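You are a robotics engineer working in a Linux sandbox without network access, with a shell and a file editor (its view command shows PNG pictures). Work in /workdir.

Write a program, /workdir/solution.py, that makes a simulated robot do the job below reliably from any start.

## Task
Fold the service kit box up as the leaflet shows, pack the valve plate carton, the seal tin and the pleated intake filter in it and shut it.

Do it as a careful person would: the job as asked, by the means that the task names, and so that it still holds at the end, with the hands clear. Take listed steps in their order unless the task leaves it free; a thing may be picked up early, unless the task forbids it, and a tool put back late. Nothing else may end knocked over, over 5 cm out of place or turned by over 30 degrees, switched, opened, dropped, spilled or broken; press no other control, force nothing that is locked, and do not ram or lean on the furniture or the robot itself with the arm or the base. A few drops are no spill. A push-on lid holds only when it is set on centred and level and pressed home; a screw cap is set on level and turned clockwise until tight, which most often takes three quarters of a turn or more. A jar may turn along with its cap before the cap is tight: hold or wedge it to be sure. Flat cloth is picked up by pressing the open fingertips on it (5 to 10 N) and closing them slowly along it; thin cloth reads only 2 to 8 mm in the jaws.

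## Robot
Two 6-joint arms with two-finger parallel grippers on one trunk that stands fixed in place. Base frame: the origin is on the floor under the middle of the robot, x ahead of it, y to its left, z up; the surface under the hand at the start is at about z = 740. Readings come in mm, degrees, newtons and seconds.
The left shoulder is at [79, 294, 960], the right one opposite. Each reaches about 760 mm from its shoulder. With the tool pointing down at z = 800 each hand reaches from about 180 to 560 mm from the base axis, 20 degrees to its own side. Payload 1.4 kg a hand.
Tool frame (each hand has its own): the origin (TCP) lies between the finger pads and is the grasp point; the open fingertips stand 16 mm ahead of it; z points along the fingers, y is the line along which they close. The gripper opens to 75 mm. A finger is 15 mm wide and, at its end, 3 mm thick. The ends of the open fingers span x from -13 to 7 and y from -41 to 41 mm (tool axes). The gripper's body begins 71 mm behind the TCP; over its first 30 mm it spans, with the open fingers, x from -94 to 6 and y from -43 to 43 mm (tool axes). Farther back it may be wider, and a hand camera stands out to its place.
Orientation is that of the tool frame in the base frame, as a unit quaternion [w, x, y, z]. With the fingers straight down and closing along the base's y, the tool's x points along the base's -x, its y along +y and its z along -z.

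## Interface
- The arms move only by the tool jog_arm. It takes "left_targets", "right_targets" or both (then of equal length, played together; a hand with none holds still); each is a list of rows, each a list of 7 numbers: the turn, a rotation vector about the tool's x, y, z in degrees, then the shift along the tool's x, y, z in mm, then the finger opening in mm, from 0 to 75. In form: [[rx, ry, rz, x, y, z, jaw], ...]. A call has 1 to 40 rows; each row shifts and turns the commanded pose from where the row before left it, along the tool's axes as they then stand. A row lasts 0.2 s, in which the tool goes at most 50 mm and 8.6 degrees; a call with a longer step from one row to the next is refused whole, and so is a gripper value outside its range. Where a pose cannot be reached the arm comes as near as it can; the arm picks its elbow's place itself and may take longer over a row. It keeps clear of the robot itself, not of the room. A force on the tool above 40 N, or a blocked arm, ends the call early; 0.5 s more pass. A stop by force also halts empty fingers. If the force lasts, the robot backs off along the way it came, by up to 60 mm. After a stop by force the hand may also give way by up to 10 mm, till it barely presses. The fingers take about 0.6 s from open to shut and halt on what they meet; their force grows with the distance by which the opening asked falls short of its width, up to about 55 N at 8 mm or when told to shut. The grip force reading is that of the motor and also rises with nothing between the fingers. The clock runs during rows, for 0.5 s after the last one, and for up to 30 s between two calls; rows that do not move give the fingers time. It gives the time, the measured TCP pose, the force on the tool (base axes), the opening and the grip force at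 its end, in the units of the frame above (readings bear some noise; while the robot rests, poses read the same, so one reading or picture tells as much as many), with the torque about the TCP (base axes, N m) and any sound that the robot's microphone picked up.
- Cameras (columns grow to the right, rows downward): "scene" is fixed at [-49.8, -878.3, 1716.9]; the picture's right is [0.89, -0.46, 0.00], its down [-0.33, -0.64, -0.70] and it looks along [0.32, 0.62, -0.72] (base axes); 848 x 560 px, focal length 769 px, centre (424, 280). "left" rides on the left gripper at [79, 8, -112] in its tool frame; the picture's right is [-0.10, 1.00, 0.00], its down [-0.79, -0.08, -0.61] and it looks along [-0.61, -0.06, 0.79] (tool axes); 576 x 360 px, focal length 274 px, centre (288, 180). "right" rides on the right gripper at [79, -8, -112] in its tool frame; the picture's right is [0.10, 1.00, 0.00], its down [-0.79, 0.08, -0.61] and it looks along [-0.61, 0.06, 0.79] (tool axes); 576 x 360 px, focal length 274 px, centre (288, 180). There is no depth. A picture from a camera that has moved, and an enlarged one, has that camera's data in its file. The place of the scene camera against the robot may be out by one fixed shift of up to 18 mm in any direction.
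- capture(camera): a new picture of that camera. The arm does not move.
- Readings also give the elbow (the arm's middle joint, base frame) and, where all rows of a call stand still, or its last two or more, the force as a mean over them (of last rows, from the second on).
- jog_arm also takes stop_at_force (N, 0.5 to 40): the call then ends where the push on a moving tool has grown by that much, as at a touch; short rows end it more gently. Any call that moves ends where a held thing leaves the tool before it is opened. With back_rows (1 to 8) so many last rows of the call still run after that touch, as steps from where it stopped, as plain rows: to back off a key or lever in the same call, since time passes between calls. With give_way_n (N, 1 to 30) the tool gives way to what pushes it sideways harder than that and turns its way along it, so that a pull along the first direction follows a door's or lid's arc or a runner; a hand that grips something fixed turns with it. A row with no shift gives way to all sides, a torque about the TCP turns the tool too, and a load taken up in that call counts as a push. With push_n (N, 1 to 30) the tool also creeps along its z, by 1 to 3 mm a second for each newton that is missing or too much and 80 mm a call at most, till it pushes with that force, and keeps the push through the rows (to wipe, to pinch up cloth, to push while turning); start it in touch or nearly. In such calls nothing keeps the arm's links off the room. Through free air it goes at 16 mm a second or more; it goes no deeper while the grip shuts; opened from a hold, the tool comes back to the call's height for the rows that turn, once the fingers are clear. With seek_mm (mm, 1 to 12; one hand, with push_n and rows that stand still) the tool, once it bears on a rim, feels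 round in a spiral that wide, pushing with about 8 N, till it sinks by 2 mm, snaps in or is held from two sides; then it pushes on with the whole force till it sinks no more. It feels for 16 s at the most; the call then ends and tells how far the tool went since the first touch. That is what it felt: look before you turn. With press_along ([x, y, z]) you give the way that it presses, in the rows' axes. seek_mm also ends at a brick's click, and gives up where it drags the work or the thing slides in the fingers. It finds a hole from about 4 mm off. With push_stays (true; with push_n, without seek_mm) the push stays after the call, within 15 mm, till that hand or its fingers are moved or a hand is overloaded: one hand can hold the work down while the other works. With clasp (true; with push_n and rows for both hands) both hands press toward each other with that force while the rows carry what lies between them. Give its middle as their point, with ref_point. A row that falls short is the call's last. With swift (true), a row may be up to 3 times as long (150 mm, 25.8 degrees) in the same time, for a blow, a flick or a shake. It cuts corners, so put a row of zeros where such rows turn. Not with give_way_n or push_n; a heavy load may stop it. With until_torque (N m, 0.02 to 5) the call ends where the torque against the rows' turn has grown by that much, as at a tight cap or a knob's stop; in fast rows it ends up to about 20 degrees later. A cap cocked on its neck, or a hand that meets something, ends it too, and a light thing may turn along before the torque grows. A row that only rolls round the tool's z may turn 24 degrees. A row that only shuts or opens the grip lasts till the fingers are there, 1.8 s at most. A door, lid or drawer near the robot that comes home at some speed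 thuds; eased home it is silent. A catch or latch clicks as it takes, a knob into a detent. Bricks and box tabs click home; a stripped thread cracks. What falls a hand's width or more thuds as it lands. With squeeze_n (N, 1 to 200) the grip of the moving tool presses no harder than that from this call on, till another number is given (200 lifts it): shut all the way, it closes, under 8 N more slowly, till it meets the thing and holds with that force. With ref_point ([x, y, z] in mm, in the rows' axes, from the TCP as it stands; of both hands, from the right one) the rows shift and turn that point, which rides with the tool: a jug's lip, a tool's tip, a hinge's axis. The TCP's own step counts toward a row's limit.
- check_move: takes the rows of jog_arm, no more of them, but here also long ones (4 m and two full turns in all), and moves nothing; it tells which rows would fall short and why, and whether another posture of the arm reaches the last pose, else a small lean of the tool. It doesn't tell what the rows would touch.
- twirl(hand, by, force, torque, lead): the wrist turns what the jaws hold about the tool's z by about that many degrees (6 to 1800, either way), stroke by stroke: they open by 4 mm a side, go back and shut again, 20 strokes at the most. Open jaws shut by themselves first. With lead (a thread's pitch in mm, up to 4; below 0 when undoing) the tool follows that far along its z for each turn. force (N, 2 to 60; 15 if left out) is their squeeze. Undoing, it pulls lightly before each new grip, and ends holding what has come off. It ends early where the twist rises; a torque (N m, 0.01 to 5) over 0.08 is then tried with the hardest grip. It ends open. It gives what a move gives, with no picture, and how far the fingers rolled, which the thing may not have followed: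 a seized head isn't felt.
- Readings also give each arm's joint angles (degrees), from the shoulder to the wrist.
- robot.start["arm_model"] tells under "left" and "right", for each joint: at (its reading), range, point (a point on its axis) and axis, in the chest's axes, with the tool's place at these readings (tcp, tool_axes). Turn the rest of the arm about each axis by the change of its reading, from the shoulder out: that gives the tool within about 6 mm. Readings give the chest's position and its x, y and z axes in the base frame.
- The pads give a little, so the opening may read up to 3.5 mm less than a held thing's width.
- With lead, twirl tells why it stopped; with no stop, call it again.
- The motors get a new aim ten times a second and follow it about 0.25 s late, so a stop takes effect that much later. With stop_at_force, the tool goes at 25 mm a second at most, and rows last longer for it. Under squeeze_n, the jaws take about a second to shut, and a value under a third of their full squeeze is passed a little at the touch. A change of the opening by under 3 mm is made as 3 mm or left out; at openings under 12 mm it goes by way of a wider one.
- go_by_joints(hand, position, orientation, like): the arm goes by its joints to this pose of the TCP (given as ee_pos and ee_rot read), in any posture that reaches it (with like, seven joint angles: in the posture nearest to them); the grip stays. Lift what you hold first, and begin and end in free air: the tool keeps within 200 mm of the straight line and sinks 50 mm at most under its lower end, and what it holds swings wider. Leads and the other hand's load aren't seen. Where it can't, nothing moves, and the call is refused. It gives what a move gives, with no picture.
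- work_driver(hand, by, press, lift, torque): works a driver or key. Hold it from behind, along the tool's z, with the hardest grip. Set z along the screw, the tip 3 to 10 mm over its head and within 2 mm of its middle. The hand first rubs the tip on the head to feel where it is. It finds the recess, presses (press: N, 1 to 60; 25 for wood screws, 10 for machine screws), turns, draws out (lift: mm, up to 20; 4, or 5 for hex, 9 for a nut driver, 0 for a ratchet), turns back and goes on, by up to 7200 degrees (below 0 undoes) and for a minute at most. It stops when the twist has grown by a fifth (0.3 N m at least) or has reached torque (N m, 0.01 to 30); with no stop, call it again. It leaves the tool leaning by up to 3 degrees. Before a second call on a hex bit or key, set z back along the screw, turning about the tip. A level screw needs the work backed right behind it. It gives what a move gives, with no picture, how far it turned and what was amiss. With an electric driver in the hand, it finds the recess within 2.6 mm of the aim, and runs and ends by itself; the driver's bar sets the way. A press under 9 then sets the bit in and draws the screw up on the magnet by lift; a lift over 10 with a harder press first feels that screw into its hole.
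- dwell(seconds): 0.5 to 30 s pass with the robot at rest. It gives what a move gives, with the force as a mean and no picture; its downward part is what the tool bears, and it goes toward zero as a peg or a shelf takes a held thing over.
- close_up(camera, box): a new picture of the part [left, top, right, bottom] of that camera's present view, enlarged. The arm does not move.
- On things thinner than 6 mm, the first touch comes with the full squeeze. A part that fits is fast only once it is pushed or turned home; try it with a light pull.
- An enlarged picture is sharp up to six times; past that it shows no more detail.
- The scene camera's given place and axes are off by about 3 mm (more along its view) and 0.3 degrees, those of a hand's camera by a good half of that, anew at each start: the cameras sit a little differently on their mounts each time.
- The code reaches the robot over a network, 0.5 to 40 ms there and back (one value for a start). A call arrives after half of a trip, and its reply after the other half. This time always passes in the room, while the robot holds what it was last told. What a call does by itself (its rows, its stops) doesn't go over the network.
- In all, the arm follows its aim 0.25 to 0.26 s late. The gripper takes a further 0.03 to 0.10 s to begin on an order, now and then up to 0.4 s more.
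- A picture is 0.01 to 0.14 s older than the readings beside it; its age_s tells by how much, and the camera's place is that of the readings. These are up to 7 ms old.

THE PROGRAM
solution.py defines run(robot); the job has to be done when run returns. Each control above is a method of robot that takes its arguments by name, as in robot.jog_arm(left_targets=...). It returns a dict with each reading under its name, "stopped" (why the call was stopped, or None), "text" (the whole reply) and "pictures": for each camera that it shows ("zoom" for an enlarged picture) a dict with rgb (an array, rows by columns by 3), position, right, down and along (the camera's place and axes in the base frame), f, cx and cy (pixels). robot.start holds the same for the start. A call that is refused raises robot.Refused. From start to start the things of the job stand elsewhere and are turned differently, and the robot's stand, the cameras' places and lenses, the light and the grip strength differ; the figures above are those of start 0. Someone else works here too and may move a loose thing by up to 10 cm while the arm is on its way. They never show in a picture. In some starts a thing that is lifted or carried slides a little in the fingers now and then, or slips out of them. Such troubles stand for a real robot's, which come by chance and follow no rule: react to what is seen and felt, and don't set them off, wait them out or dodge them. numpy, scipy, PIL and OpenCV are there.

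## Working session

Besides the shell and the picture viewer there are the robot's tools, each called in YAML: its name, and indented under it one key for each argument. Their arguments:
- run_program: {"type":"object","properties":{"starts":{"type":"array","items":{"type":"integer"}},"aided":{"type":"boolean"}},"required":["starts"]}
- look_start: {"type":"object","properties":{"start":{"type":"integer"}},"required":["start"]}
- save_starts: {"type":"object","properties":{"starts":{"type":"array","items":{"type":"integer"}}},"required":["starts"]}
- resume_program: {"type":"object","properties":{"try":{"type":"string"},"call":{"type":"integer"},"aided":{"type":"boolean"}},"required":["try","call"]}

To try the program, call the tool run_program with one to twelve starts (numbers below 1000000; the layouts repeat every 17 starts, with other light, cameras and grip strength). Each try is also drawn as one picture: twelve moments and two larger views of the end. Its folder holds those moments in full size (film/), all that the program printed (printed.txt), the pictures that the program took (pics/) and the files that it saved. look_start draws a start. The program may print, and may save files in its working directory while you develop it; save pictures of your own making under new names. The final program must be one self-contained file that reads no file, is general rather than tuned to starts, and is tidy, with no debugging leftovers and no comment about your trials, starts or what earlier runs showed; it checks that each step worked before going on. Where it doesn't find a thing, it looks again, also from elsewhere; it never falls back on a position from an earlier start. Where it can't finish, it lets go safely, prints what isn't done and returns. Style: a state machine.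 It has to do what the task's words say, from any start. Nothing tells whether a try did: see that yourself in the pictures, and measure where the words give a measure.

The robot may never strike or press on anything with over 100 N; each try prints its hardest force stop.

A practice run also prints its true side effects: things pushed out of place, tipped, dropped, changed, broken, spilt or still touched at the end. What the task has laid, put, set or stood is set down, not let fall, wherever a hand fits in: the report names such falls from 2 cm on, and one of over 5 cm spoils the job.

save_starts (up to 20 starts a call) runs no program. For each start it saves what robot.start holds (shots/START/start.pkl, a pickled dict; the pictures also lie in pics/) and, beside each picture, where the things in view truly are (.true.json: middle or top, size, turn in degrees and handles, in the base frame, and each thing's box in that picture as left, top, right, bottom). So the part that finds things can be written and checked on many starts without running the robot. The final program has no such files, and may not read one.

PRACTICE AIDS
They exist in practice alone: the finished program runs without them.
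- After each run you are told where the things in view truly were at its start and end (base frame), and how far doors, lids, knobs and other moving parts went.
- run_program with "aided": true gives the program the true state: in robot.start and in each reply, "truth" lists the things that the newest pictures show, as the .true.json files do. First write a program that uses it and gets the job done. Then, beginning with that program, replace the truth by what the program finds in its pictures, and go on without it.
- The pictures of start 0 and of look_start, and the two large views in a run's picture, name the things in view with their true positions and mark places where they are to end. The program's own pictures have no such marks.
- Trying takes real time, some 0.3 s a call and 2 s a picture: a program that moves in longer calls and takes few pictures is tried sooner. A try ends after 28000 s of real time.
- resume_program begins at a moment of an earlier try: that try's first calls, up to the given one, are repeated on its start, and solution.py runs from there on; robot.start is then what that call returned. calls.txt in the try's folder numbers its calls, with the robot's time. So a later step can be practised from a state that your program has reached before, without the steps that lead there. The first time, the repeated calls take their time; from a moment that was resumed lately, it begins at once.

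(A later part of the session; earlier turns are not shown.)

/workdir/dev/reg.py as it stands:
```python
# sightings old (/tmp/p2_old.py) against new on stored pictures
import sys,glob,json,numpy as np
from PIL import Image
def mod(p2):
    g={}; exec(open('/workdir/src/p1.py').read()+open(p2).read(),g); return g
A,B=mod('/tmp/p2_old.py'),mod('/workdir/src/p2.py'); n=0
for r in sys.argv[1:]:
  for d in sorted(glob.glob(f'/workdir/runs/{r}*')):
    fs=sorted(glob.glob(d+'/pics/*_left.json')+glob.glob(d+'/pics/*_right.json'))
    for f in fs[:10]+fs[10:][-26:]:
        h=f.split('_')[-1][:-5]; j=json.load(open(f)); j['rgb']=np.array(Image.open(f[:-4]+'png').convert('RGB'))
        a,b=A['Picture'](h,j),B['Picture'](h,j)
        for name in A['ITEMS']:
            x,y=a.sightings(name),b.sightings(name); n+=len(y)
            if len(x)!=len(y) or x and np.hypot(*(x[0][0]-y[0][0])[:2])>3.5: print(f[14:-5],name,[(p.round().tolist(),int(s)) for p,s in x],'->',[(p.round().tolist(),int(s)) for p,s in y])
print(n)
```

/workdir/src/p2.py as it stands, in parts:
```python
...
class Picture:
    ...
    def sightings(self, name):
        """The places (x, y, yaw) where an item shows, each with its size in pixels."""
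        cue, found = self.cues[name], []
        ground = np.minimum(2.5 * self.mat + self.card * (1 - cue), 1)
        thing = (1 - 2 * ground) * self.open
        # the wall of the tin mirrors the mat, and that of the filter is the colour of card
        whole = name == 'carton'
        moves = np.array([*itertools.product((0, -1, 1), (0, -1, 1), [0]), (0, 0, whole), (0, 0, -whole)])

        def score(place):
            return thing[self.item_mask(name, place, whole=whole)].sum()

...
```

```bash
cd /workdir && sed -i 's/np.minimum(2.5 \* self.mat + self.card/np.minimum(self.mat + self.card/' src/p2.py && time python dev/reg.py 101 && sed -n 1,192p src/p2.py
```

```text
101_start28/pics/075_left filter [] -> [([255.0, 147.0, 0.0], 3096)]
101_start28/pics/087_left filter [] -> [([254.0, 147.0, 0.0], 3092)]
101_start28/pics/100_left filter [] -> [([255.0, 147.0, 0.0], 3131)]
101_start33/pics/474_right filter [([514.0, 303.0, 0.0], 1077)] -> [([514.0, 303.0, 0.0], 1077), ([593.0, 79.0, 0.0], 769)]
101_start33/pics/489_right filter [([513.0, 307.0, 0.0], 1155)] -> [([513.0, 307.0, 0.0], 1155), ([607.0, 70.0, 0.0], 740)]
269


# ---------------------------------------------------------------- pictures

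def ramp(value, zero, one):
    return np.clip((value - zero) / (one - zero), 0, 1)


def sample(image, pixels):
    grid = np.asarray(pixels, 'f4').reshape(len(pixels), -1, 2)
    return cv2.remap(image, grid[..., 0], grid[..., 1], cv2.INTER_LINEAR).reshape(pixels.shape[:-1])


class Picture:
    """A hand camera's picture, taken with open jaws and sorted by colour."""

    # the open gripper as the left camera sees it
    GRIPPER = np.array([(214, 151), (97, 270), (155, 359), (449, 359), (507, 278), (468, 226),
                        (360, 139), (358, 160), (373, 268), (300, 274), (290, 305), (224, 310),
                        (222, 175)])
    # the outline of one open finger's end in the tool frame
    FINGER = np.array([(-12.5, 37.5, 8.5), (-4, 37.5, 16.8), (5.6, 37.5, 15.6), (5.5, 40.5, 16.1),
                       (5.5, 45, -8.8)])
    SHIFTS = np.dstack(np.meshgrid(*[np.arange(-12, 12.1, 0.25)] * 2)).reshape(-1, 2)

    def __init__(self, hand, data):
        self.hand, self.focal = hand, data['f']
        self.centre = np.array([data['cx'], data['cy']]) - 0.5
        self.read = pose_from_axes([data[k] for k in ('right', 'down', 'along')], data['position'])
        self.camera = self.read
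        self.shape = data['rgb'].shape[:2]
        gripper = self.GRIPPER if hand == 'left' else self.GRIPPER * [-1, 1] + [575, 0]
        hidden = cv2.fillPoly(np.zeros(self.shape, 'u1'), [gripper.astype('i4')], 1)
        self.open = (1 - cv2.dilate(hidden, np.ones((19, 19)))).astype('f4')

        rgb = cv2.GaussianBlur(data['rgb'].astype('f4'), (0, 0), 0.8)
        grey = rgb[320:350, 220:360].mean((0, 1))  # the gripper's body gives the white balance
        r, g, b = (rgb * (grey.mean() / grey).astype('f4')).transpose(2, 0, 1)
        total = r + g + b + 15
        self.light, self.green = g, g - r
        self.mat = ramp((g - r) / total, 0.02, 0.09) * ramp((g - b) / total, -0.01, 0.02)
        self.card = ramp((r - g) / total, 0.02, 0.045) * ramp((r - b) / total, 0.06, 0.1)
        self.amber = ramp((g - b) / total, 0.08, 0.13) * (r > g)
        dark = ramp(total / (3 * grey.mean() + 15), 1.7, 1.4) * ramp(abs(g - r) / total, 0.05, 0.03)
        self.cues = {'carton': ramp((b - r) / total, 0.18, 0.26) * ramp((b - g) / total, 0.04, 0.1),
                     'tin': ramp((r - g) / total, 0.11, 0.17) * ramp((g - b) / total, 0.07, 0.04),
                     'filter': dark * self.open}

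    def project(self, points):
        """Pixels of points in the camera's frame."""
        return points[..., :2] / np.maximum(points[..., 2:], 5) * self.focal + self.centre

    def finger_match(self, corners, side):
        """For each shift, how well a finger's outline (camera frame) lies on a dark to light edge."""
        points, directions = along_outline(self.project(corners), 1.5)
        normals = side * directions[:, 1::-1] * [1, -1]
        pixels = points[:, :2] + self.SHIFTS[:, None]
        step = sample(self.light, pixels + normals) - sample(self.light, pixels - normals)
        return np.clip(step, -20, 20).mean(1)

    def on_plane(self, pixel, z):
        ray = self.camera[:3, :3] @ [*((pixel - self.centre) / self.focal), 1]
        return (self.camera[:3, 3] + ray * (z - self.camera[2, 3]) / min(ray[2], -1e-3))[:2]

    def from_above(self, image, grid):
        """An image's values at the grid's points on the table."""
        return sample(image, self.project(apply(inverse(self.camera), grid)))

    def paint(self, mask, points, hull=False):
        """Fill a polygon that is given in the camera's frame, as far as it is before the lens."""
        if points[:, 2].min() < 20:
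            kept = []
            for a, b in zip(points, np.roll(points, -1, 0)):
                if a[2] >= 20:
                    kept.append(a)
                if (a[2] >= 20) != (b[2] >= 20):
                    kept.append(a + (b - a) * (20 - a[2]) / (b[2] - a[2]))
            points = np.array(kept)
        if len(points):
            pixels = np.round(self.project(points) * 16).astype('i4')
            cv2.fillPoly(mask, [cv2.convexHull(pixels) if hull else pixels], 255, shift=4)
        return mask

    def silhouette(self, view, angles, names=PANELS):
        """The mask of these panels; view takes the box's frame to the camera's."""
        frames, mask = panel_frames(angles), np.zeros(self.shape, 'u1')
        for name in names:
            for z in (0, CARD / 2, CARD):
                self.paint(mask, apply(view @ frames[name], at_height(PANELS[name][3], z)))
        return mask

    def outline(self, view, angles):
        """Points on the box's silhouette: their panels, places on them, pixels and normals."""
        frames, mask, found = panel_frames(angles), self.silhouette(view, angles), []
        for index, (name, (points, directions)) in enumerate(EDGES.items()):
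            frame = view @ frames[name]
            low, high, ahead = (self.project(apply(frame, points + step))
                                for step in (0, [0, 0, CARD], directions))
            across = (ahead - low)[:, ::-1] * [1, -1]
            across /= np.linalg.norm(across, axis=1, keepdims=True) + 1e-9
            for normals in (across, -across):
                upper = ((high - low) * normals).sum(1, keepdims=True) > 0
                pixels = np.where(upper, high, low)
                inside, near, far = (sample(mask, pixels + k * normals) for k in (-1.5, 2, 4))
                keep = (inside > 128) & (near < 60) & (far < 60) & (apply(frame, points)[:, 2] > 20)
                keep &= ((pixels > 4) & (pixels < np.array(self.shape[::-1]) - 5)).all(1)
                places = points + upper * [0, 0, CARD]
                found.append((np.full(keep.sum(), index), places[keep], pixels[keep], normals[keep]))
        return [np.concatenate(column) for column in zip(*found)]

    def edges_near(self, pixels, normals, reach):
        """How far along each normal the card gives way to the mat, and where it does at all."""
        steps = np.arange(-reach - 7, reach + 5.0)
        line = pixels[:, None] + steps[:, None] * normals[:, None]
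        mat, card = (np.c_[np.zeros(len(line)), np.cumsum(sample(image, line), 1)]
                     for image in (self.mat, self.card))
        i = np.arange(7, len(steps) - 3)
        score = (mat[:, i + 4] - 2 * mat[:, i] + mat[:, i - 4]) / 4
        score *= ramp(card[:, i] - card[:, i - 7], 0, 2.5)
        best = (score - 0.25 * abs(steps[i] - 0.5) / reach).argmax(1)
        fine = steps[i][best, None] - 0.5 + np.arange(-3, 3.1, 0.5)
        green = sample(self.green, pixels[:, None] + fine[..., None] * normals[:, None])
        weight = np.maximum(np.diff(green, axis=1), 0) ** 2 + 1e-9
        offsets = (weight * (fine[:, 1:] - 0.25)).sum(1) / weight.sum(1)
        return offsets, score[np.arange(len(line)), best] > 0.5

    def agreement(self, view, angles):
        """For each panel, how many outline points the picture bears out and how many it refutes."""
        panels, _, pixels, normals = self.outline(view, angles)
        right = wrong = np.zeros(0, bool)
        if len(panels):
            offsets, found = self.edges_near(pixels, normals, 4)
            right = found & (abs(offsets) < 2)
            wrong = ~right & ((sample(self.mat, pixels - 3 * normals) > 0.6)
                              | (sample(self.card, pixels + 3 * normals) > 0.6))
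        return [np.bincount(panels[which], minlength=len(PANELS)) for which in (right, wrong)]

    def best_angles(self, view, angles, doubt):
        """The angles in doubt, near the expected ones, that cover most card and least mat."""
        own = carried_by(next(iter(doubt)))
        others = self.silhouette(view, angles, [name for name in PANELS if name not in own])
        gain = (self.card - self.mat) * (cv2.dilate(others, np.ones((5, 5))) == 0)
        step = (3, 6, 15)[len(doubt) - 1]
        tried = itertools.product(*[range(low, high + 1, step) for low, high in doubt.values()])
        tried = np.array([[angles[name] for name in doubt], *tried], float)
        masks = (self.silhouette(view, {**angles, **dict(zip(doubt, row))}, own) for row in tried)
        scores = np.array([cv2.mean(gain, mask)[0] * cv2.countNonZero(mask) for mask in masks])
        fitting = tried[scores > scores.max() - max(40, 0.04 * abs(scores.max()))]
        return dict(zip(doubt, min(fitting, key=lambda row: norm(row - tried[0]))))

    def box_guesses(self, around, angles, shift, swing):
        """The best few places (x, y, yaw) for the box within shift and swing of a place."""
        cell, half = 5, 68
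        steps = np.arange(-half - shift // cell, half + shift // cell + 1) * cell
        grid = np.dstack([*np.meshgrid(around[0] + steps, around[1] + steps),
                          np.full((len(steps),) * 2, TABLE)])
        evidence = self.from_above(self.card - self.mat, grid)
        eye, frames, guesses = self.camera[:3, 3], panel_frames(angles), []
        for yaw in around[2] + np.arange(-swing, swing + 1, 4):
            shadow = np.zeros((2 * half + 1,) * 2, 'f4')
            for name, panel in PANELS.items():
                points = apply(on_table(*around[:2], yaw) @ frames[name], at_height(panel[3], 1))
                stretch = (eye[2] - TABLE) / np.maximum(eye[2] - points[:, 2:], 30)
                cast = (eye + (points - eye) * stretch)[:, :2] - around[:2]
                cv2.fillPoly(shadow, [np.round(cast / cell + half).astype('i4')], 1)
            _, score, _, best = cv2.minMaxLoc(cv2.matchTemplate(evidence, shadow, cv2.TM_CCORR))
            guesses.append((score, *(around[:2] + steps[half + np.array(best)]), yaw))
        chosen = []
        for _, *place in sorted(guesses, reverse=True):
            if len(chosen) < 4 and all(abs(wrap(place[2] - other[2])) > 12 for other in chosen):
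                chosen.append(np.array(place))
        return chosen

    def item_mask(self, name, place, grow=0, whole=True):
        """An item's silhouette at (x, y, yaw), or that of its top."""
        outline, height, _ = ITEMS[name]
        outline = np.array(outline) * (1 + grow / norm(outline[0]))
        points = np.vstack([at_height(outline, z) for z in (height * (not whole), height)])
        points = apply(inverse(self.camera) @ on_table(*place), points)
        return self.paint(np.zeros(self.shape, 'u1'), points, hull=True) > 0

    def blobs(self, name):
        """Where on the table there are patches of an item's colour of about the right size."""
        cue = cv2.morphologyEx((self.cues[name] > 0.5).astype('u1'), cv2.MORPH_CLOSE, np.ones((5, 5)))
        _, _, stats, middles = cv2.connectedComponentsWithStats(cue)
        for area, middle in zip(stats[1:, cv2.CC_STAT_AREA], middles[1:]):
            spot = self.on_plane(middle, TABLE + ITEMS[name][1])
            if area > 20 and 130 < spot[0] < 720 and abs(spot[1]) < 660:
                if 0.05 < area / (self.item_mask(name, [*spot, 0]).sum() + 1) < 1.8:
                    yield spot

    def sightings(self, name):
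real	1m1.286s
user	1m0.561s
sys	0m0.723s
```

```bash
cd /workdir && cat src/p4.py
```

```text
# ---------------------------------------------------------------- basic moves at the bench

# Where shut fingers hold the card down. The hand leans to its own side and tilts toward the robot,
# and its camera rolls from the robot's side toward its own.
Hold = collections.namedtuple('Hold', 'x y lean tilt roll', defaults=(0, 0))


class Bench:
    """What is known of the things on the table, and the basic moves among them."""

    # where a hand surveys from: x, y to its own side, lean, how far it looks to its own side
    OUTLOOKS = [(255, 230, 4, 0), (360, 230, 12, 0), (300, 160, 6, 50), (330, 330, 14, 0),
                (400, 410, 12, 50), (400, 410, 12, -70)]
    GRID = np.dstack([*np.meshgrid(np.arange(150, 700, 10), np.arange(-700, 701, 10)),
                      np.full((141, 55), TABLE)])

    def __init__(self, robot):
        self.rig = Rig(robot)
        self.arms = self.rig.arms
        self.belief = Belief(self.arms)
        self.items, self.packed, self.surveyed = {}, {}, False  # packed ones in the box's frame
        self.put_back = None  # sets down what a hand has lifted
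        self.bare = np.zeros(self.GRID.shape[:2], bool)  # where the mat has been seen
        self.doing = dict.fromkeys(HANDS)  # 'parked', or how that hand holds the card down
        self.near = 1  # the sign of the box's x that faces the robot
        self.front, self.rear = HANDS  # the hands on the side of the front wall and of the lid

    def own_side(self, hand):
        return 1 if hand == self.rear else -1

    def way(self, spot, lean=(0, 0), camera=None, push=(0, 0, 0), jaw=None, finger=None, gap=None,
            frame=None):
        """A way point in the box's frame, or in another.

        The hand's top leans toward +x and +y by lean, and its camera stands toward camera, else
        toward the robot. At spot is the fingertip on the side of finger, else the middle of both.
        """
        frame = self.belief.box if frame is None else frame
        z = -unit([*np.tan(np.radians(lean)), 1])
        y = unit(np.cross(z, [*((self.near, 0) if camera is None else camera), 0]))
        axes, point = np.column_stack([np.cross(y, z), y, z]), TIP
        if finger is not None:
            point = TIP + [0, np.sign(y[:2] @ finger) * (jaw if gap is None else gap) / 2, 0]
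        return Way(frame @ pose(axes, spot - axes @ point), point, frame[:3, :3] @ push, jaw)

    def upright(self, x, y, z, lean=0, yaw=0):
        return self.way([x, y, z], (-lean, 0), (-cos(yaw), -sin(yaw)), jaw=75, frame=on_table(0, 0, 0))

    def go(self, hand, *ways, **options):
        self.doing[hand] = None
        self.rig.move({hand: ways}, **options)

    def card_points(self):
        frames = panel_frames(self.belief.angles)
        return np.vstack([apply(self.belief.box @ frames[name], EDGES[name][0]) for name in PANELS])

    def cleared(self, arm, joints, card, jaw=None):
        """The way point at these joints, raised clear of the box, the items and the stand."""
        tool = arm.tool(joints)
        tips = apply(tool, [TIP + [0, 37, 0], TIP - [0, 37, 0]])
        away = np.linalg.norm(card[:, :2] - tips.mean(0)[:2], axis=1)
        height = max(TABLE + np.interp(tool[0, 3], [260, 300], [75, 45]),
                     (card[:, 2] + 22 - np.maximum(away - 80, 0)).max()) + 28 * bool(self.put_back)
        return arm.nearest(Way(tool, jaw=jaw).raised(max(0, height - tips[:, 2].min())), joints)

    def fly(self, hand, way, rest=2, speed=40):
        """Up, across by the joints and down to a way point."""
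        arm, card = self.arms[hand], self.card_points()
        first, last = arm.wanted, arm.reach(way.tool)
        between = np.linspace(first, last, 2 + int(abs(last - first).max() / 9))[1:]
        path = [self.cleared(arm, joints, card, way.jaw) for joints in between]
        unload = [arm.way()] if arm.push.any() else []
        self.go(hand, *unload, self.cleared(arm, first, card), *path, way, speed=speed, swing=8.4,
                rest=rest)
        self.rig.anchor(hand)

    def park(self, hand):
        if self.doing[hand] != 'parked':
            self.fly(hand, self.upright(290, 380 if hand == 'left' else -380, 170), rest=0)
            self.doing[hand] = 'parked'

    def look(self, hand):
        """Bring the belief up to date; if the box is not recognised, look from higher up."""
        if not self.belief.update(self.rig.picture(hand)):
            arm, way = self.arms[hand], self.arms[hand].way()
            self.go(hand, arm.nearest(way.raised(90), arm.wanted), rest=2)
            require(self.belief.update(self.rig.picture(hand)), 'the box is not to be seen')
            self.go(hand, way, rest=2)

    def hover(self, hand, way):
        """Fly to a way point by the box and look, till the hand is there by what it sees."""
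        for _ in range(3):
            box = self.belief.box
            self.fly(hand, way)
            self.look(hand)
            way = way.moved(self.belief.box @ inverse(box))
            require(norm((self.belief.box - box)[:3, 3]) < 35, 'the box has moved')
            if norm(way.spot - self.arms[hand].spot) < 12:
                return
        raise Trouble(f'the {hand} hand does not get to the box')

    def holding_way(self, hand, hold, z, force=0):
        side = self.own_side(hand)
        lean = np.array([self.near * hold.tilt, side * hold.lean])
        return self.way([hold.x, hold.y, z], lean, (self.near * cos(hold.roll), side * sin(hold.roll)),
                        -force * np.r_[lean / 140, 1], 0)

    def hold(self, hand, hold, force=20):
        """Hold the card down with shut fingers."""
        if self.doing[hand] != hold:
            self.hover(hand, self.holding_way(hand, hold, 75))
            self.go(hand, self.holding_way(hand, hold, 24), speed=20, rest=2)
            self.rig.settle(hand)
            self.go(hand, *[self.holding_way(hand, hold, 3, f) for f in (0, 6)], speed=4, rest=1)
            self.go(hand, self.holding_way(hand, hold, 3, force))
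            self.doing[hand] = hold

    def approach(self, hand, way, hold=None):
        """Bring a hand to a way point, with the other holding the card down, or else parked."""
        other = opposite(hand)
        if hold is None or self.doing[other] != hold:
            self.park(other)
            if hold:
                self.fly(hand, way, rest=0)
                self.hold(other, hold)
        self.hover(hand, way)

    def survey(self):
        """Look over the table with both hands till the box and all loose items are found."""
        first = not self.belief.found
        pictures = [Picture(hand, self.rig.robot.start['pictures'][hand]) for hand in HANDS * first]
        for hand in HANDS * (not first):
            self.park(hand)
        self.items, seen, looked = {}, set(), []
        for i, (x, y, lean, yaw) in enumerate(self.OUTLOOKS):
            self.doing = dict.fromkeys(HANDS)
            with contextlib.suppress(Trouble):
                self.rig.move({'left': [self.upright(x, y, 250, lean, yaw)],
                               'right': [self.upright(x, -y, 250, lean, -yaw)]}, 45, 8, rest=2)
            pictures += [self.rig.picture(hand) for hand in HANDS]
            if i == 0:
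                continue
            for arm in self.arms.values() if first and i == 1 else ():
                arm.lens = true_mount(arm.mount, [p for p in pictures if p.hand == arm.hand])
            seen |= {picture.hand for picture in pictures if self.belief.update(picture, not first)}
            looked, pictures = looked + pictures, []
            if len(seen) == 2 and self.find_items(looked):
                break
        require(len(seen) == 2, 'the box is not to be seen')
        if not self.surveyed and cos(self.belief.place[2]) > 0:
            self.near, self.front, self.rear = -1, 'right', 'left'
        self.surveyed = True
        if len(self.items) + len(self.packed) < len(ITEMS):
            self.approach(self.rear, self.way([20 * self.near, 20, 150], jaw=75))
            looked.append(self.rig.picture(self.rear))
            self.belief.update(looked[-1])
            self.find_items(looked)

    def in_box(self, place):
        x, y, _ = apply(inverse(self.belief.box), [*place[:2], TABLE])
        return abs(x) < 85 and abs(y) < 70

    def on_lid(self, place):
        """Whether a place is on the lid or back wall; such places are given as if those lay flat."""
        x, y, _ = apply(inverse(self.belief.box), [*place[:2], TABLE])
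        return abs(x) < 85 and 70 <= y < 252

    @property
    def lid_motion(self):
        box = self.belief.box
        return box @ panel_frames(self.belief.angles)['back'] @ pose(np.eye(3), [0, 0, CARD]) @ inverse(box)

    def sightings(self, picture, name):
        camera, picture.camera = picture.camera, inverse(self.lid_motion) @ picture.camera
        raised = [seen for seen in picture.sightings(name) if self.on_lid(seen[0])]
        picture.camera = camera
        taken = [apply(self.belief.box, spot)[:2] for spot in self.packed.values()]
        return raised or [(place, size) for place, size in picture.sightings(name) if not self.on_lid(place)
                          and all(norm(place[:2] - spot) > 40 for spot in taken)]

    def find_items(self, pictures):
        """Note where the mat is bare and where the loose items lie. Returns whether all were seen."""
        sightings = {name: [] for name in ITEMS if name not in self.packed}
        for picture in pictures:
            picture.camera = self.belief.camera(picture, self.belief.state)
            self.bare |= picture.from_above(picture.mat, self.GRID) > 0.5
            for name, seen in sightings.items():
                seen += self.sightings(picture, name)
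        self.items = {name: max(seen, key=lambda sighting: sighting[1])[0]
                      for name, seen in sightings.items() if seen}
        return len(self.items) == len(sightings)


class Station:
    """Way points across the crease of a side, a wing or the flap: r outward from it, z upward."""

    def __init__(self, bench, hand, name, along, lean=0):
        _, point, axis, outline = PANELS[name]
        self.bench, self.out = bench, np.array([-axis[1], axis[0]])
        self.origin = point * abs(self.out) + along * np.abs(axis)
        self.width = ((outline - self.origin) @ self.out).max()
        self.camera = np.array([bench.near, 0] if name == 'flap' else [0, bench.own_side(hand)])
        self.lean = lean * self.camera

    def way(self, r, z, tilt, finger, jaw, push=(0, 0), gap=None):
        """The hand's top tilts outward; finger is 1 for the outer tip, -1 the inner, 0 between."""
        return self.bench.way([*(self.origin + r * self.out), z], self.lean + tilt * self.out,
                              self.camera, [*(push[0] * self.out), push[1]], jaw, finger * self.out, gap)
```

```bash
cd /workdir && sed -n 1,350p src/p5.py
```

```text
# ---------------------------------------------------------------- the job

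class Job(Bench):
    """The state machine: each state does one step, and the next is chosen by what is then known."""

    # the room that folding takes, in the box's frame
    ROOM = both_halves([(100, -215), (150, -135), (150, 250), (70, 315)])
    SLOTS = {'carton': (33, 2), 'tin': (-36, 30), 'filter': (-36, -28)}  # x toward the robot
    LEANS = 15, 25, 0, -12, -25, 38  # of a hand that takes an item, toward its camera
    BOX_LEANS = LEANS[:2]  # those that fit into the box
    FLAT = 8  # a panel under this angle leaves no room for a fingertip
    # kind: where along its crease, the hand's lean, tilt and opening, bend so far, enough at rest
    FOLDS = {'side': (42, 15, 6, 75, 124, 76), 'wing': (212, 24, 6, 36, 165, 92),
             'flap': (0, 0, 18, 36, 90, 45)}
    PRY_AT = {'side': 55, 'wing': 200, 'flap': 0}

    def __init__(self, robot):
        super().__init__(robot)
        self.failures = collections.Counter()  # by the arguments of the step that failed

    @property
    def seated(self):
        """Whether both tabs of the double wall have clicked home."""
        return self.rig.clicks >= 2

    def next_state(self):
        """The next step and its arguments, or None when all is done."""
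        if not self.surveyed:
            return self.survey,
        angle = self.belief.angles
        if self.packed or self.seated and angle['back'] > 17:
            if angle['back'] < 65 and not self.at_home(False):
                return self.drag, *self.easiest_drag(['side+', 'side-'])
            for name in ITEMS:
                if name in self.items:
                    if self.in_box(self.items[name]):
                        return self.note_packed, name
                    return self.pack if self.handy(name, self.items[name], 5) else self.move_aside, name
                if name not in self.packed:
                    return self.survey,
            return None if angle['back'] > 82 and angle['lid'] > 84 else (self.shut,)
        for name, place in self.items.items():
            if self.clearance(name, place) < 0:
                return self.move_aside, name
        low = [name for name in ('side+', 'side-') if angle[name] < self.FOLDS['side'][-1]]
        if len(low) < 2 and not self.at_home(bool(low) or self.seated):
            return self.drag, *self.easiest_drag({'side+', 'side-'} - set(low))
        if low:
            name, hand = self.easiest_side(low)
            return self.pry if angle[name] < self.FLAT else self.fold, name, hand
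        for end, enough in (('back', 82), ('front', 70)):
            for sign in (-self.near, self.near):
                if angle[signed(f'{end} ear', sign)] < enough:
                    return self.turn_ear, end, sign
        if not self.seated:
            if angle['inner'] > 12 or angle['front'] > 30:
                return self.seat if angle['front'] > 80 and angle['inner'] > 70 else self.roll,
            return self.hook if angle['top'] > 35 else self.curl if angle['front'] > 10 else self.rock,
        names = signed('wing', self.near), signed('wing', -self.near), 'flap'
        for name in names:
            if angle[name] < self.FLAT:
                return self.pry, name, self.rear
        for name in names:
            if angle[name] < self.FOLDS[name[:4]][-1]:
                return self.fold, name, self.rear
        return self.tip,

    def run(self):
        tries = collections.Counter()
        while state := self.next_state():
            step, *arguments = state
            tries[state] += 1
            if tries[state] > 7:
                print('Not done: no success with', step.__name__, *arguments, '-', self.left_to_do())
                break
            try:
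                step(*arguments)
            except Trouble as trouble:
                print(step.__name__, *arguments, 'failed:', trouble)
                self.failures[tuple(arguments)] += 1
                self.recover()
        self.withdraw()

    def left_to_do(self):
        loose = [name for name in ITEMS if name not in self.packed]
        return 'the box is not shut' + (f'; not packed: {", ".join(loose)}' if loose else '')

    def withdraw(self):
        """Set down what is held, let go and take the hands away, last one that holds the card down."""
        for _ in range(3 * bool(self.put_back)):
            with contextlib.suppress(Trouble):
                self.put_back()
                break
        self.put_back = None
        for hand in sorted(HANDS, key=lambda hand: self.doing[hand] is not None) * 2:
            with contextlib.suppress(Trouble):
                if self.doing[hand] is None:
                    arm = self.arms[hand]
                    self.go(hand, arm.way(jaw=min(75, arm.gap + 20)), rest=2, squeeze_n=200)
                self.park(hand)

    def recover(self):
        self.withdraw()
        self.belief.disturb(10, 4)
        if self.seated:
            self.expect_locked()
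        with contextlib.suppress(Trouble):
            self.survey()

    # ------------------------------------------------------------ the items

    def clearance(self, name, place):
        """How far an item there is from the room that the box takes, now and on its way home."""
        corners = [apply(on_table(*box), at_height(self.ROOM, 0)) for box in (self.belief.place, self.home)]
        room = cv2.convexHull(np.vstack(corners)[:, :2].astype('f4'))
        outline = apply(on_table(*place), at_height(ITEMS[name][0], 0))
        return -max(cv2.pointPolygonTest(room, (x, y), True) for x, y, _ in outline)

    def item_way(self, place, lean, z, jaw, push=0, back=0):
        """The hand at an item's place, with its camera toward the place's x."""
        frame = self.lid_motion @ on_table(*place) if self.on_lid(place) else on_table(*place)
        spot = [5 - 0.15 * lean + back * sin(lean), 0, z]
        return self.way(spot, (lean, 0), (1, 0), (0, 0, -push), jaw, frame=frame)

    def easiest_grasp(self, name, place, hand, leans, any_turn=False):
        """The ease, turned place and lean of the best grasp of an item at that place."""
        others = [other[:2] for key, other in self.items.items() if key != name]
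        grasps = []
        for yaw in (0, 180, *(range(10, 360, 20) if any_turn or name != 'carton' else ())):
            turned = place + [0, 0, yaw]
            fingers = apply(on_table(*turned), [(-8, 43, 0), (-8, -43, 0)])[:, :2]
            room = min([norm(finger - other) - 35 for finger in fingers for other in others] + [25])
            for lean in leans:
                ways = [self.item_way(turned, lean, z, 75, back=back) for z, back in ((4, 0), (70, 0), (80, 55))]
                grasps.append((min(self.arms[hand].ease(*ways), room), turned, lean))
        return max(grasps, key=lambda grasp: grasp[0] - abs(grasp[2] - 15) / 3)

    def handy(self, name, place, least):
        """Whether an item there can be taken in a grasp that also fits into the box."""
        return self.easiest_grasp(name, place, hand_for(place), self.BOX_LEANS)[0] > least

    def sight(self, name, hand, place, lean, z):
        """Look at an item from just above a grasp, and note where it is."""
        self.park(opposite(hand))
        self.fly(hand, self.item_way(place, lean, z, 75, back=z - 25))
        picture = self.rig.picture(hand)
        self.belief.update(picture)
        seen = [found for found, _ in self.sightings(picture, name) if norm((found - place)[:2]) < 150]
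        require(seen, f'the {name} is not where it was')
        self.items[name] = seen[0]

    def inspect(self, name):
        """Look at an item from close by. Returns the hand that does."""
        hand = hand_for(self.items[name])
        self.sight(name, hand, *self.easiest_grasp(name, self.items[name], hand, self.LEANS, True)[1:], 80)
        return hand

    def pick(self, name, hand, leans):
        """Take an item up. Returns the hand's lean."""
        _, place, lean = self.easiest_grasp(name, self.items[name], hand, leans)
        for _ in range(4):
            self.sight(name, hand, place, lean, 45)
            error = self.items[name] - place
            error[2] = wrap(2 * error[2]) / 2 * (name == 'carton')
            place = place + error
            if norm(error[:2]) > 25 or abs(error[2]) > 15:
                _, place, lean = self.easiest_grasp(name, place, hand, leans)
            elif norm(error[:2]) < 10:
                break
        else:
            raise Trouble(f'the {name} does not keep its place')
        self.go(hand, self.item_way(place, lean, 32, 75), rest=2)
        self.rig.settle(hand)
        self.go(hand, self.item_way(place, lean, 4, 75), speed=10, rest=1)
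        gap = self.rig.grip(hand, 0, 15)
        require(abs(gap - ITEMS[name][2] + 2) < 6, f'the fingers missed the {name}')
        self.put_back = lambda: self.set_down(name, hand, place, lean)
        return lean

    def set_down(self, name, hand, place, lean):
        """Carry the item to a place on the table or in the box, lower it and let go."""
        arm, width, boxed = self.arms[hand], ITEMS[name][2], self.in_box(place)

        def way(z, jaw=0, push=0):
            return self.item_way(place, lean, z + CARD * boxed, jaw, push)

        require(arm.gap > width - 8, f'the {name} has slipped out')
        self.fly(hand, way(59 if boxed else 25), speed=28)
        self.rig.settle(hand)
        self.go(hand, way(12), speed=9)
        self.go(hand, way(2, push=3), speed=4, rest=1)
        require(arm.gap > width - 8, f'the {name} has slipped out')
        require(arm.spot[2] < way(28).spot[2], f'the {name} rests on something')
        self.put_back, jaw = None, arm.gap + 11
        self.rig.grip(hand, jaw)
        self.go(hand, way(30, jaw), way(72, jaw), speed=15)
        self.go(hand, way(88, 75), rest=2)

    def free_places(self, name, hand, least):
        """The nearest places on a hand's side, on bare mat and clear of the box's room and the items."""
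        bare = cv2.morphologyEx(self.bare.astype('u1'), cv2.MORPH_CLOSE, np.ones((9, 9)))
        margin = 10 * cv2.distanceTransform(np.pad(bare, 1), cv2.DIST_L2, 3)[1:-1, 1:-1]
        others = [other[:2] for key, other in self.items.items() if key != name]
        places = [np.array([x, y, 0]) for x, y, _ in self.GRID[::2, ::2][margin[::2, ::2] >= least]]
        places = [place for place in places if place[0] < 540 and hand_for(place) == hand
                  and self.clearance(name, place) > least - 37
                  and all(norm(other - place[:2]) > least + 35 for other in others)]
        return sorted(places, key=lambda place: norm((place - self.items[name])[:2]))[:50]

    def move_aside(self, name):
        """Move an item to a handy place outside the room that the folding takes."""
        def ease(option):
            return min(10, self.easiest_grasp(name, self.items[name], option[1], option[2:])[0])

        own = self.inspect(name)
        options = itertools.product((55, 45), (own, opposite(own)), self.LEANS)
        for margin, hand, lean in sorted(options, key=ease, reverse=True):
            for place in self.free_places(name, hand, margin):
                ease_there, place, _ = self.easiest_grasp(name, place, hand, [lean])
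                if ease_there > 8 and self.handy(name, place, 12):
                    self.pick(name, hand, [lean])
                    self.set_down(name, hand, place, lean)
                    self.items[name] = place
                    return
        raise Trouble(f'there is no free place for the {name}')

    def pack(self, name):
        hand, (x, y) = self.inspect(name), self.SLOTS[name]
        slot = pose(turn([0, 0, 90 * self.own_side(hand)]), [self.near * x, y, 0])
        lean = self.pick(name, hand, self.BOX_LEANS)
        self.hover(hand, self.item_way(place_of(self.belief.box @ slot), lean, 75, 0))
        place = place_of(self.belief.box @ slot)
        self.set_down(name, hand, place, lean)
        self.items[name] = place
        self.note_packed(name)
        self.look(hand)

    def note_packed(self, name):
        self.packed[name] = apply(inverse(self.belief.box), [*self.items.pop(name)[:2], TABLE])

    # ------------------------------------------------------------ sides, wings and flap

    def station(self, name, hand, prying=False):
        along, lean = (self.PRY_AT[name[:4]], 0) if prying else self.FOLDS[name[:4]][:2]
        return Station(self, hand, name, along * self.own_side(hand), lean)

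    def easiest_hold(self, name, hand):
        """The ease and the way of holding the bottom down clear of a hand that folds a side."""
        station, other = self.station(name, hand), opposite(hand)
        sweep = [station.way(r, z, 6, 1, 75) for r, z in ((58, 68), (45, 10), (20, 38), (-25, 30))]
        forearm = np.vstack([self.arms[hand].forearm(way) for way in sweep])
        ears = [apply(self.belief.box @ panel_frames({name: angle})[name],
                      [(133 * station.out[0], y, 0) for y in range(-127, 128, 10)])
                for angle in range(70, 140, 10)]

        def ease(hold):
            way = self.holding_way(other, hold, 3, 20)
            room = min(*map(way.room_from, sweep), way.room(np.vstack(ears)),
                       cdist(self.arms[other].forearm(way), forearm).min() - 120)
            reach = self.arms[other].ease(way, self.holding_way(other, hold, 75))
            return min(reach, room - 12, 7) - hold.lean / 100

        holds = [Hold(x * self.near, y * self.own_side(other), lean, tilt, roll)
                 for roll in (0, 45) for y, lean in ((32, 26), (44, 26), (38, 35), (44, 44))
                 for tilt in (0, 12, -12, 24) for x in (8, 28)]
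        hold = max(holds, key=ease)
        return ease(hold), hold

    def easiest_side(self, names):
        def ease(name, hand):
            flat, leaning = self.station(name, hand, True), self.station(name, hand)
            ways = [flat.way(-20, z, tilt, -1, 75) for z, tilt in ((3, 4), (25, 4), (3, -22))]
            ways += [leaning.way(r, z, 6, 1, 75) for r, z in ((60, 5), (60, 65), (-20, 27))]
            ease = min(self.arms[hand].ease(*ways), self.easiest_hold(name, hand)[0])
            return ease - 3 * self.failures[name, hand]

        return max(itertools.product(names, (self.rear, self.front)), key=lambda pair: ease(*pair))

    def pry(self, name, hand):
        """Pinch between a panel's edge and the card behind its crease, and tip the edge up."""
        station, arm = self.station(name, hand, True), self.arms[hand]
        width, r = station.width, station.width + 6 - 75
        self.approach(hand, station.way(r, 25, 4, -1, 75))
        if self.belief.angles[name] >= self.FLAT:
            return
        self.go(hand, station.way(r, 9, 4, -1, 75), rest=2)
        self.rig.settle(hand)
        self.go(hand, *[station.way(r, 3, 4, -1, 75, (0, -f)) for f in (0, 5)], speed=3, rest=1)
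        self.go(hand, station.way(r, 3, 4, -1, 75, (0, -12)))
        self.go(hand, station.way(r, 3, 3.5, -1, 75, (-4, -20)))
        self.belief.doubt({name: (0, 45)})
        self.rig.grip(hand, 0, 11)
        lifted = 0
        for angle in range(0, 36, 5):
            if arm.gap < width - 4:
                break
            out, up = width * cos(angle), width * sin(angle)
            r = min(0, out - math.sqrt(arm.gap ** 2 - up ** 2))
            way = station.way(r, 3, -slope(up - 3, out - r), -1, 0, (-4, -25), arm.gap)
            if arm.solve(way.tool, arm.wanted)[1] > 4:
                break
            self.go(hand, way, squeeze_n=14)
            lifted = angle
        self.rig.wait(1)
        self.belief.expect({name: max(0, 0.6 * (lifted - 12))}, 6)
        self.belief.disturb(1.5, 0.7)
        self.go(hand, station.way(r - 5, 25, -6, -1, 75), squeeze_n=200)

    def fold(self, name, hand):
        """Bend a raised panel over till it stays up."""
        _, lean, tilt, jaw, stop, enough = self.FOLDS[name[:4]]
        station = self.station(name, hand)

        def way(r, z, push=(0, 0)):
            return station.way(r, z, tilt, 1, jaw, push)

        hold = self.easiest_hold(name, hand)[1] if 'side' in name else Hold(0, 152, 34)
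        self.approach(hand, way(station.width + 5, 68), hold)
        for _ in range(2):
            angle = self.belief.angles[name]
            if not self.FLAT <= angle < enough:
                return
            self.stroke(name, hand, way, station.width, 3.5 + lean / 8, 70 if angle < 28 else stop)
            self.look(hand)

    def stroke(self, name, hand, way, width, low, stop):
        """Lead a panel along its arc with one pad, never far ahead of where the pad has got to."""
        arm, first = self.arms[hand], min(self.belief.angles[name], 80)
        low = max(low, width * (sin(first) - 0.3))
        top = low + width * (1 - sin(first)) - 1.5

        def arc(angle, gain=1.0, reached=180):
            facing = min(angle, reached + 8)
            wound = np.interp(angle, [first, first / 0.65 + 5], [0.1, 1])
            moment = gain * wound * np.interp(angle, [90, 140], [190, 125])
            across = moment / np.interp(angle, [70, 92], [width, top])
            inward = np.interp(facing, [20, 45, 65, 85, 110, 130], [5, 3.5, 2, 0, 0, 1.5])
            inward *= 1 if first < 28 else wound
            push = turn([0, 0, facing])[:2, :2] @ [-inward, across]
            if angle < 90:
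                return way(width * cos(angle), low + width * (sin(angle) - sin(first)), push)
            return way(top * cos(angle) + 1.5, top * sin(angle) + 1.5 + max(0, angle - 140) / 8, push)

        edge = width * cos(first)
        self.go(hand, way(edge + 12, 62), way(edge + 10, low + 20), rest=2)
        self.go(hand, way(edge + 8, low), speed=5, rest=2)
        self.rig.settle(hand)
        self.belief.doubt({name: (0, 120)})
```

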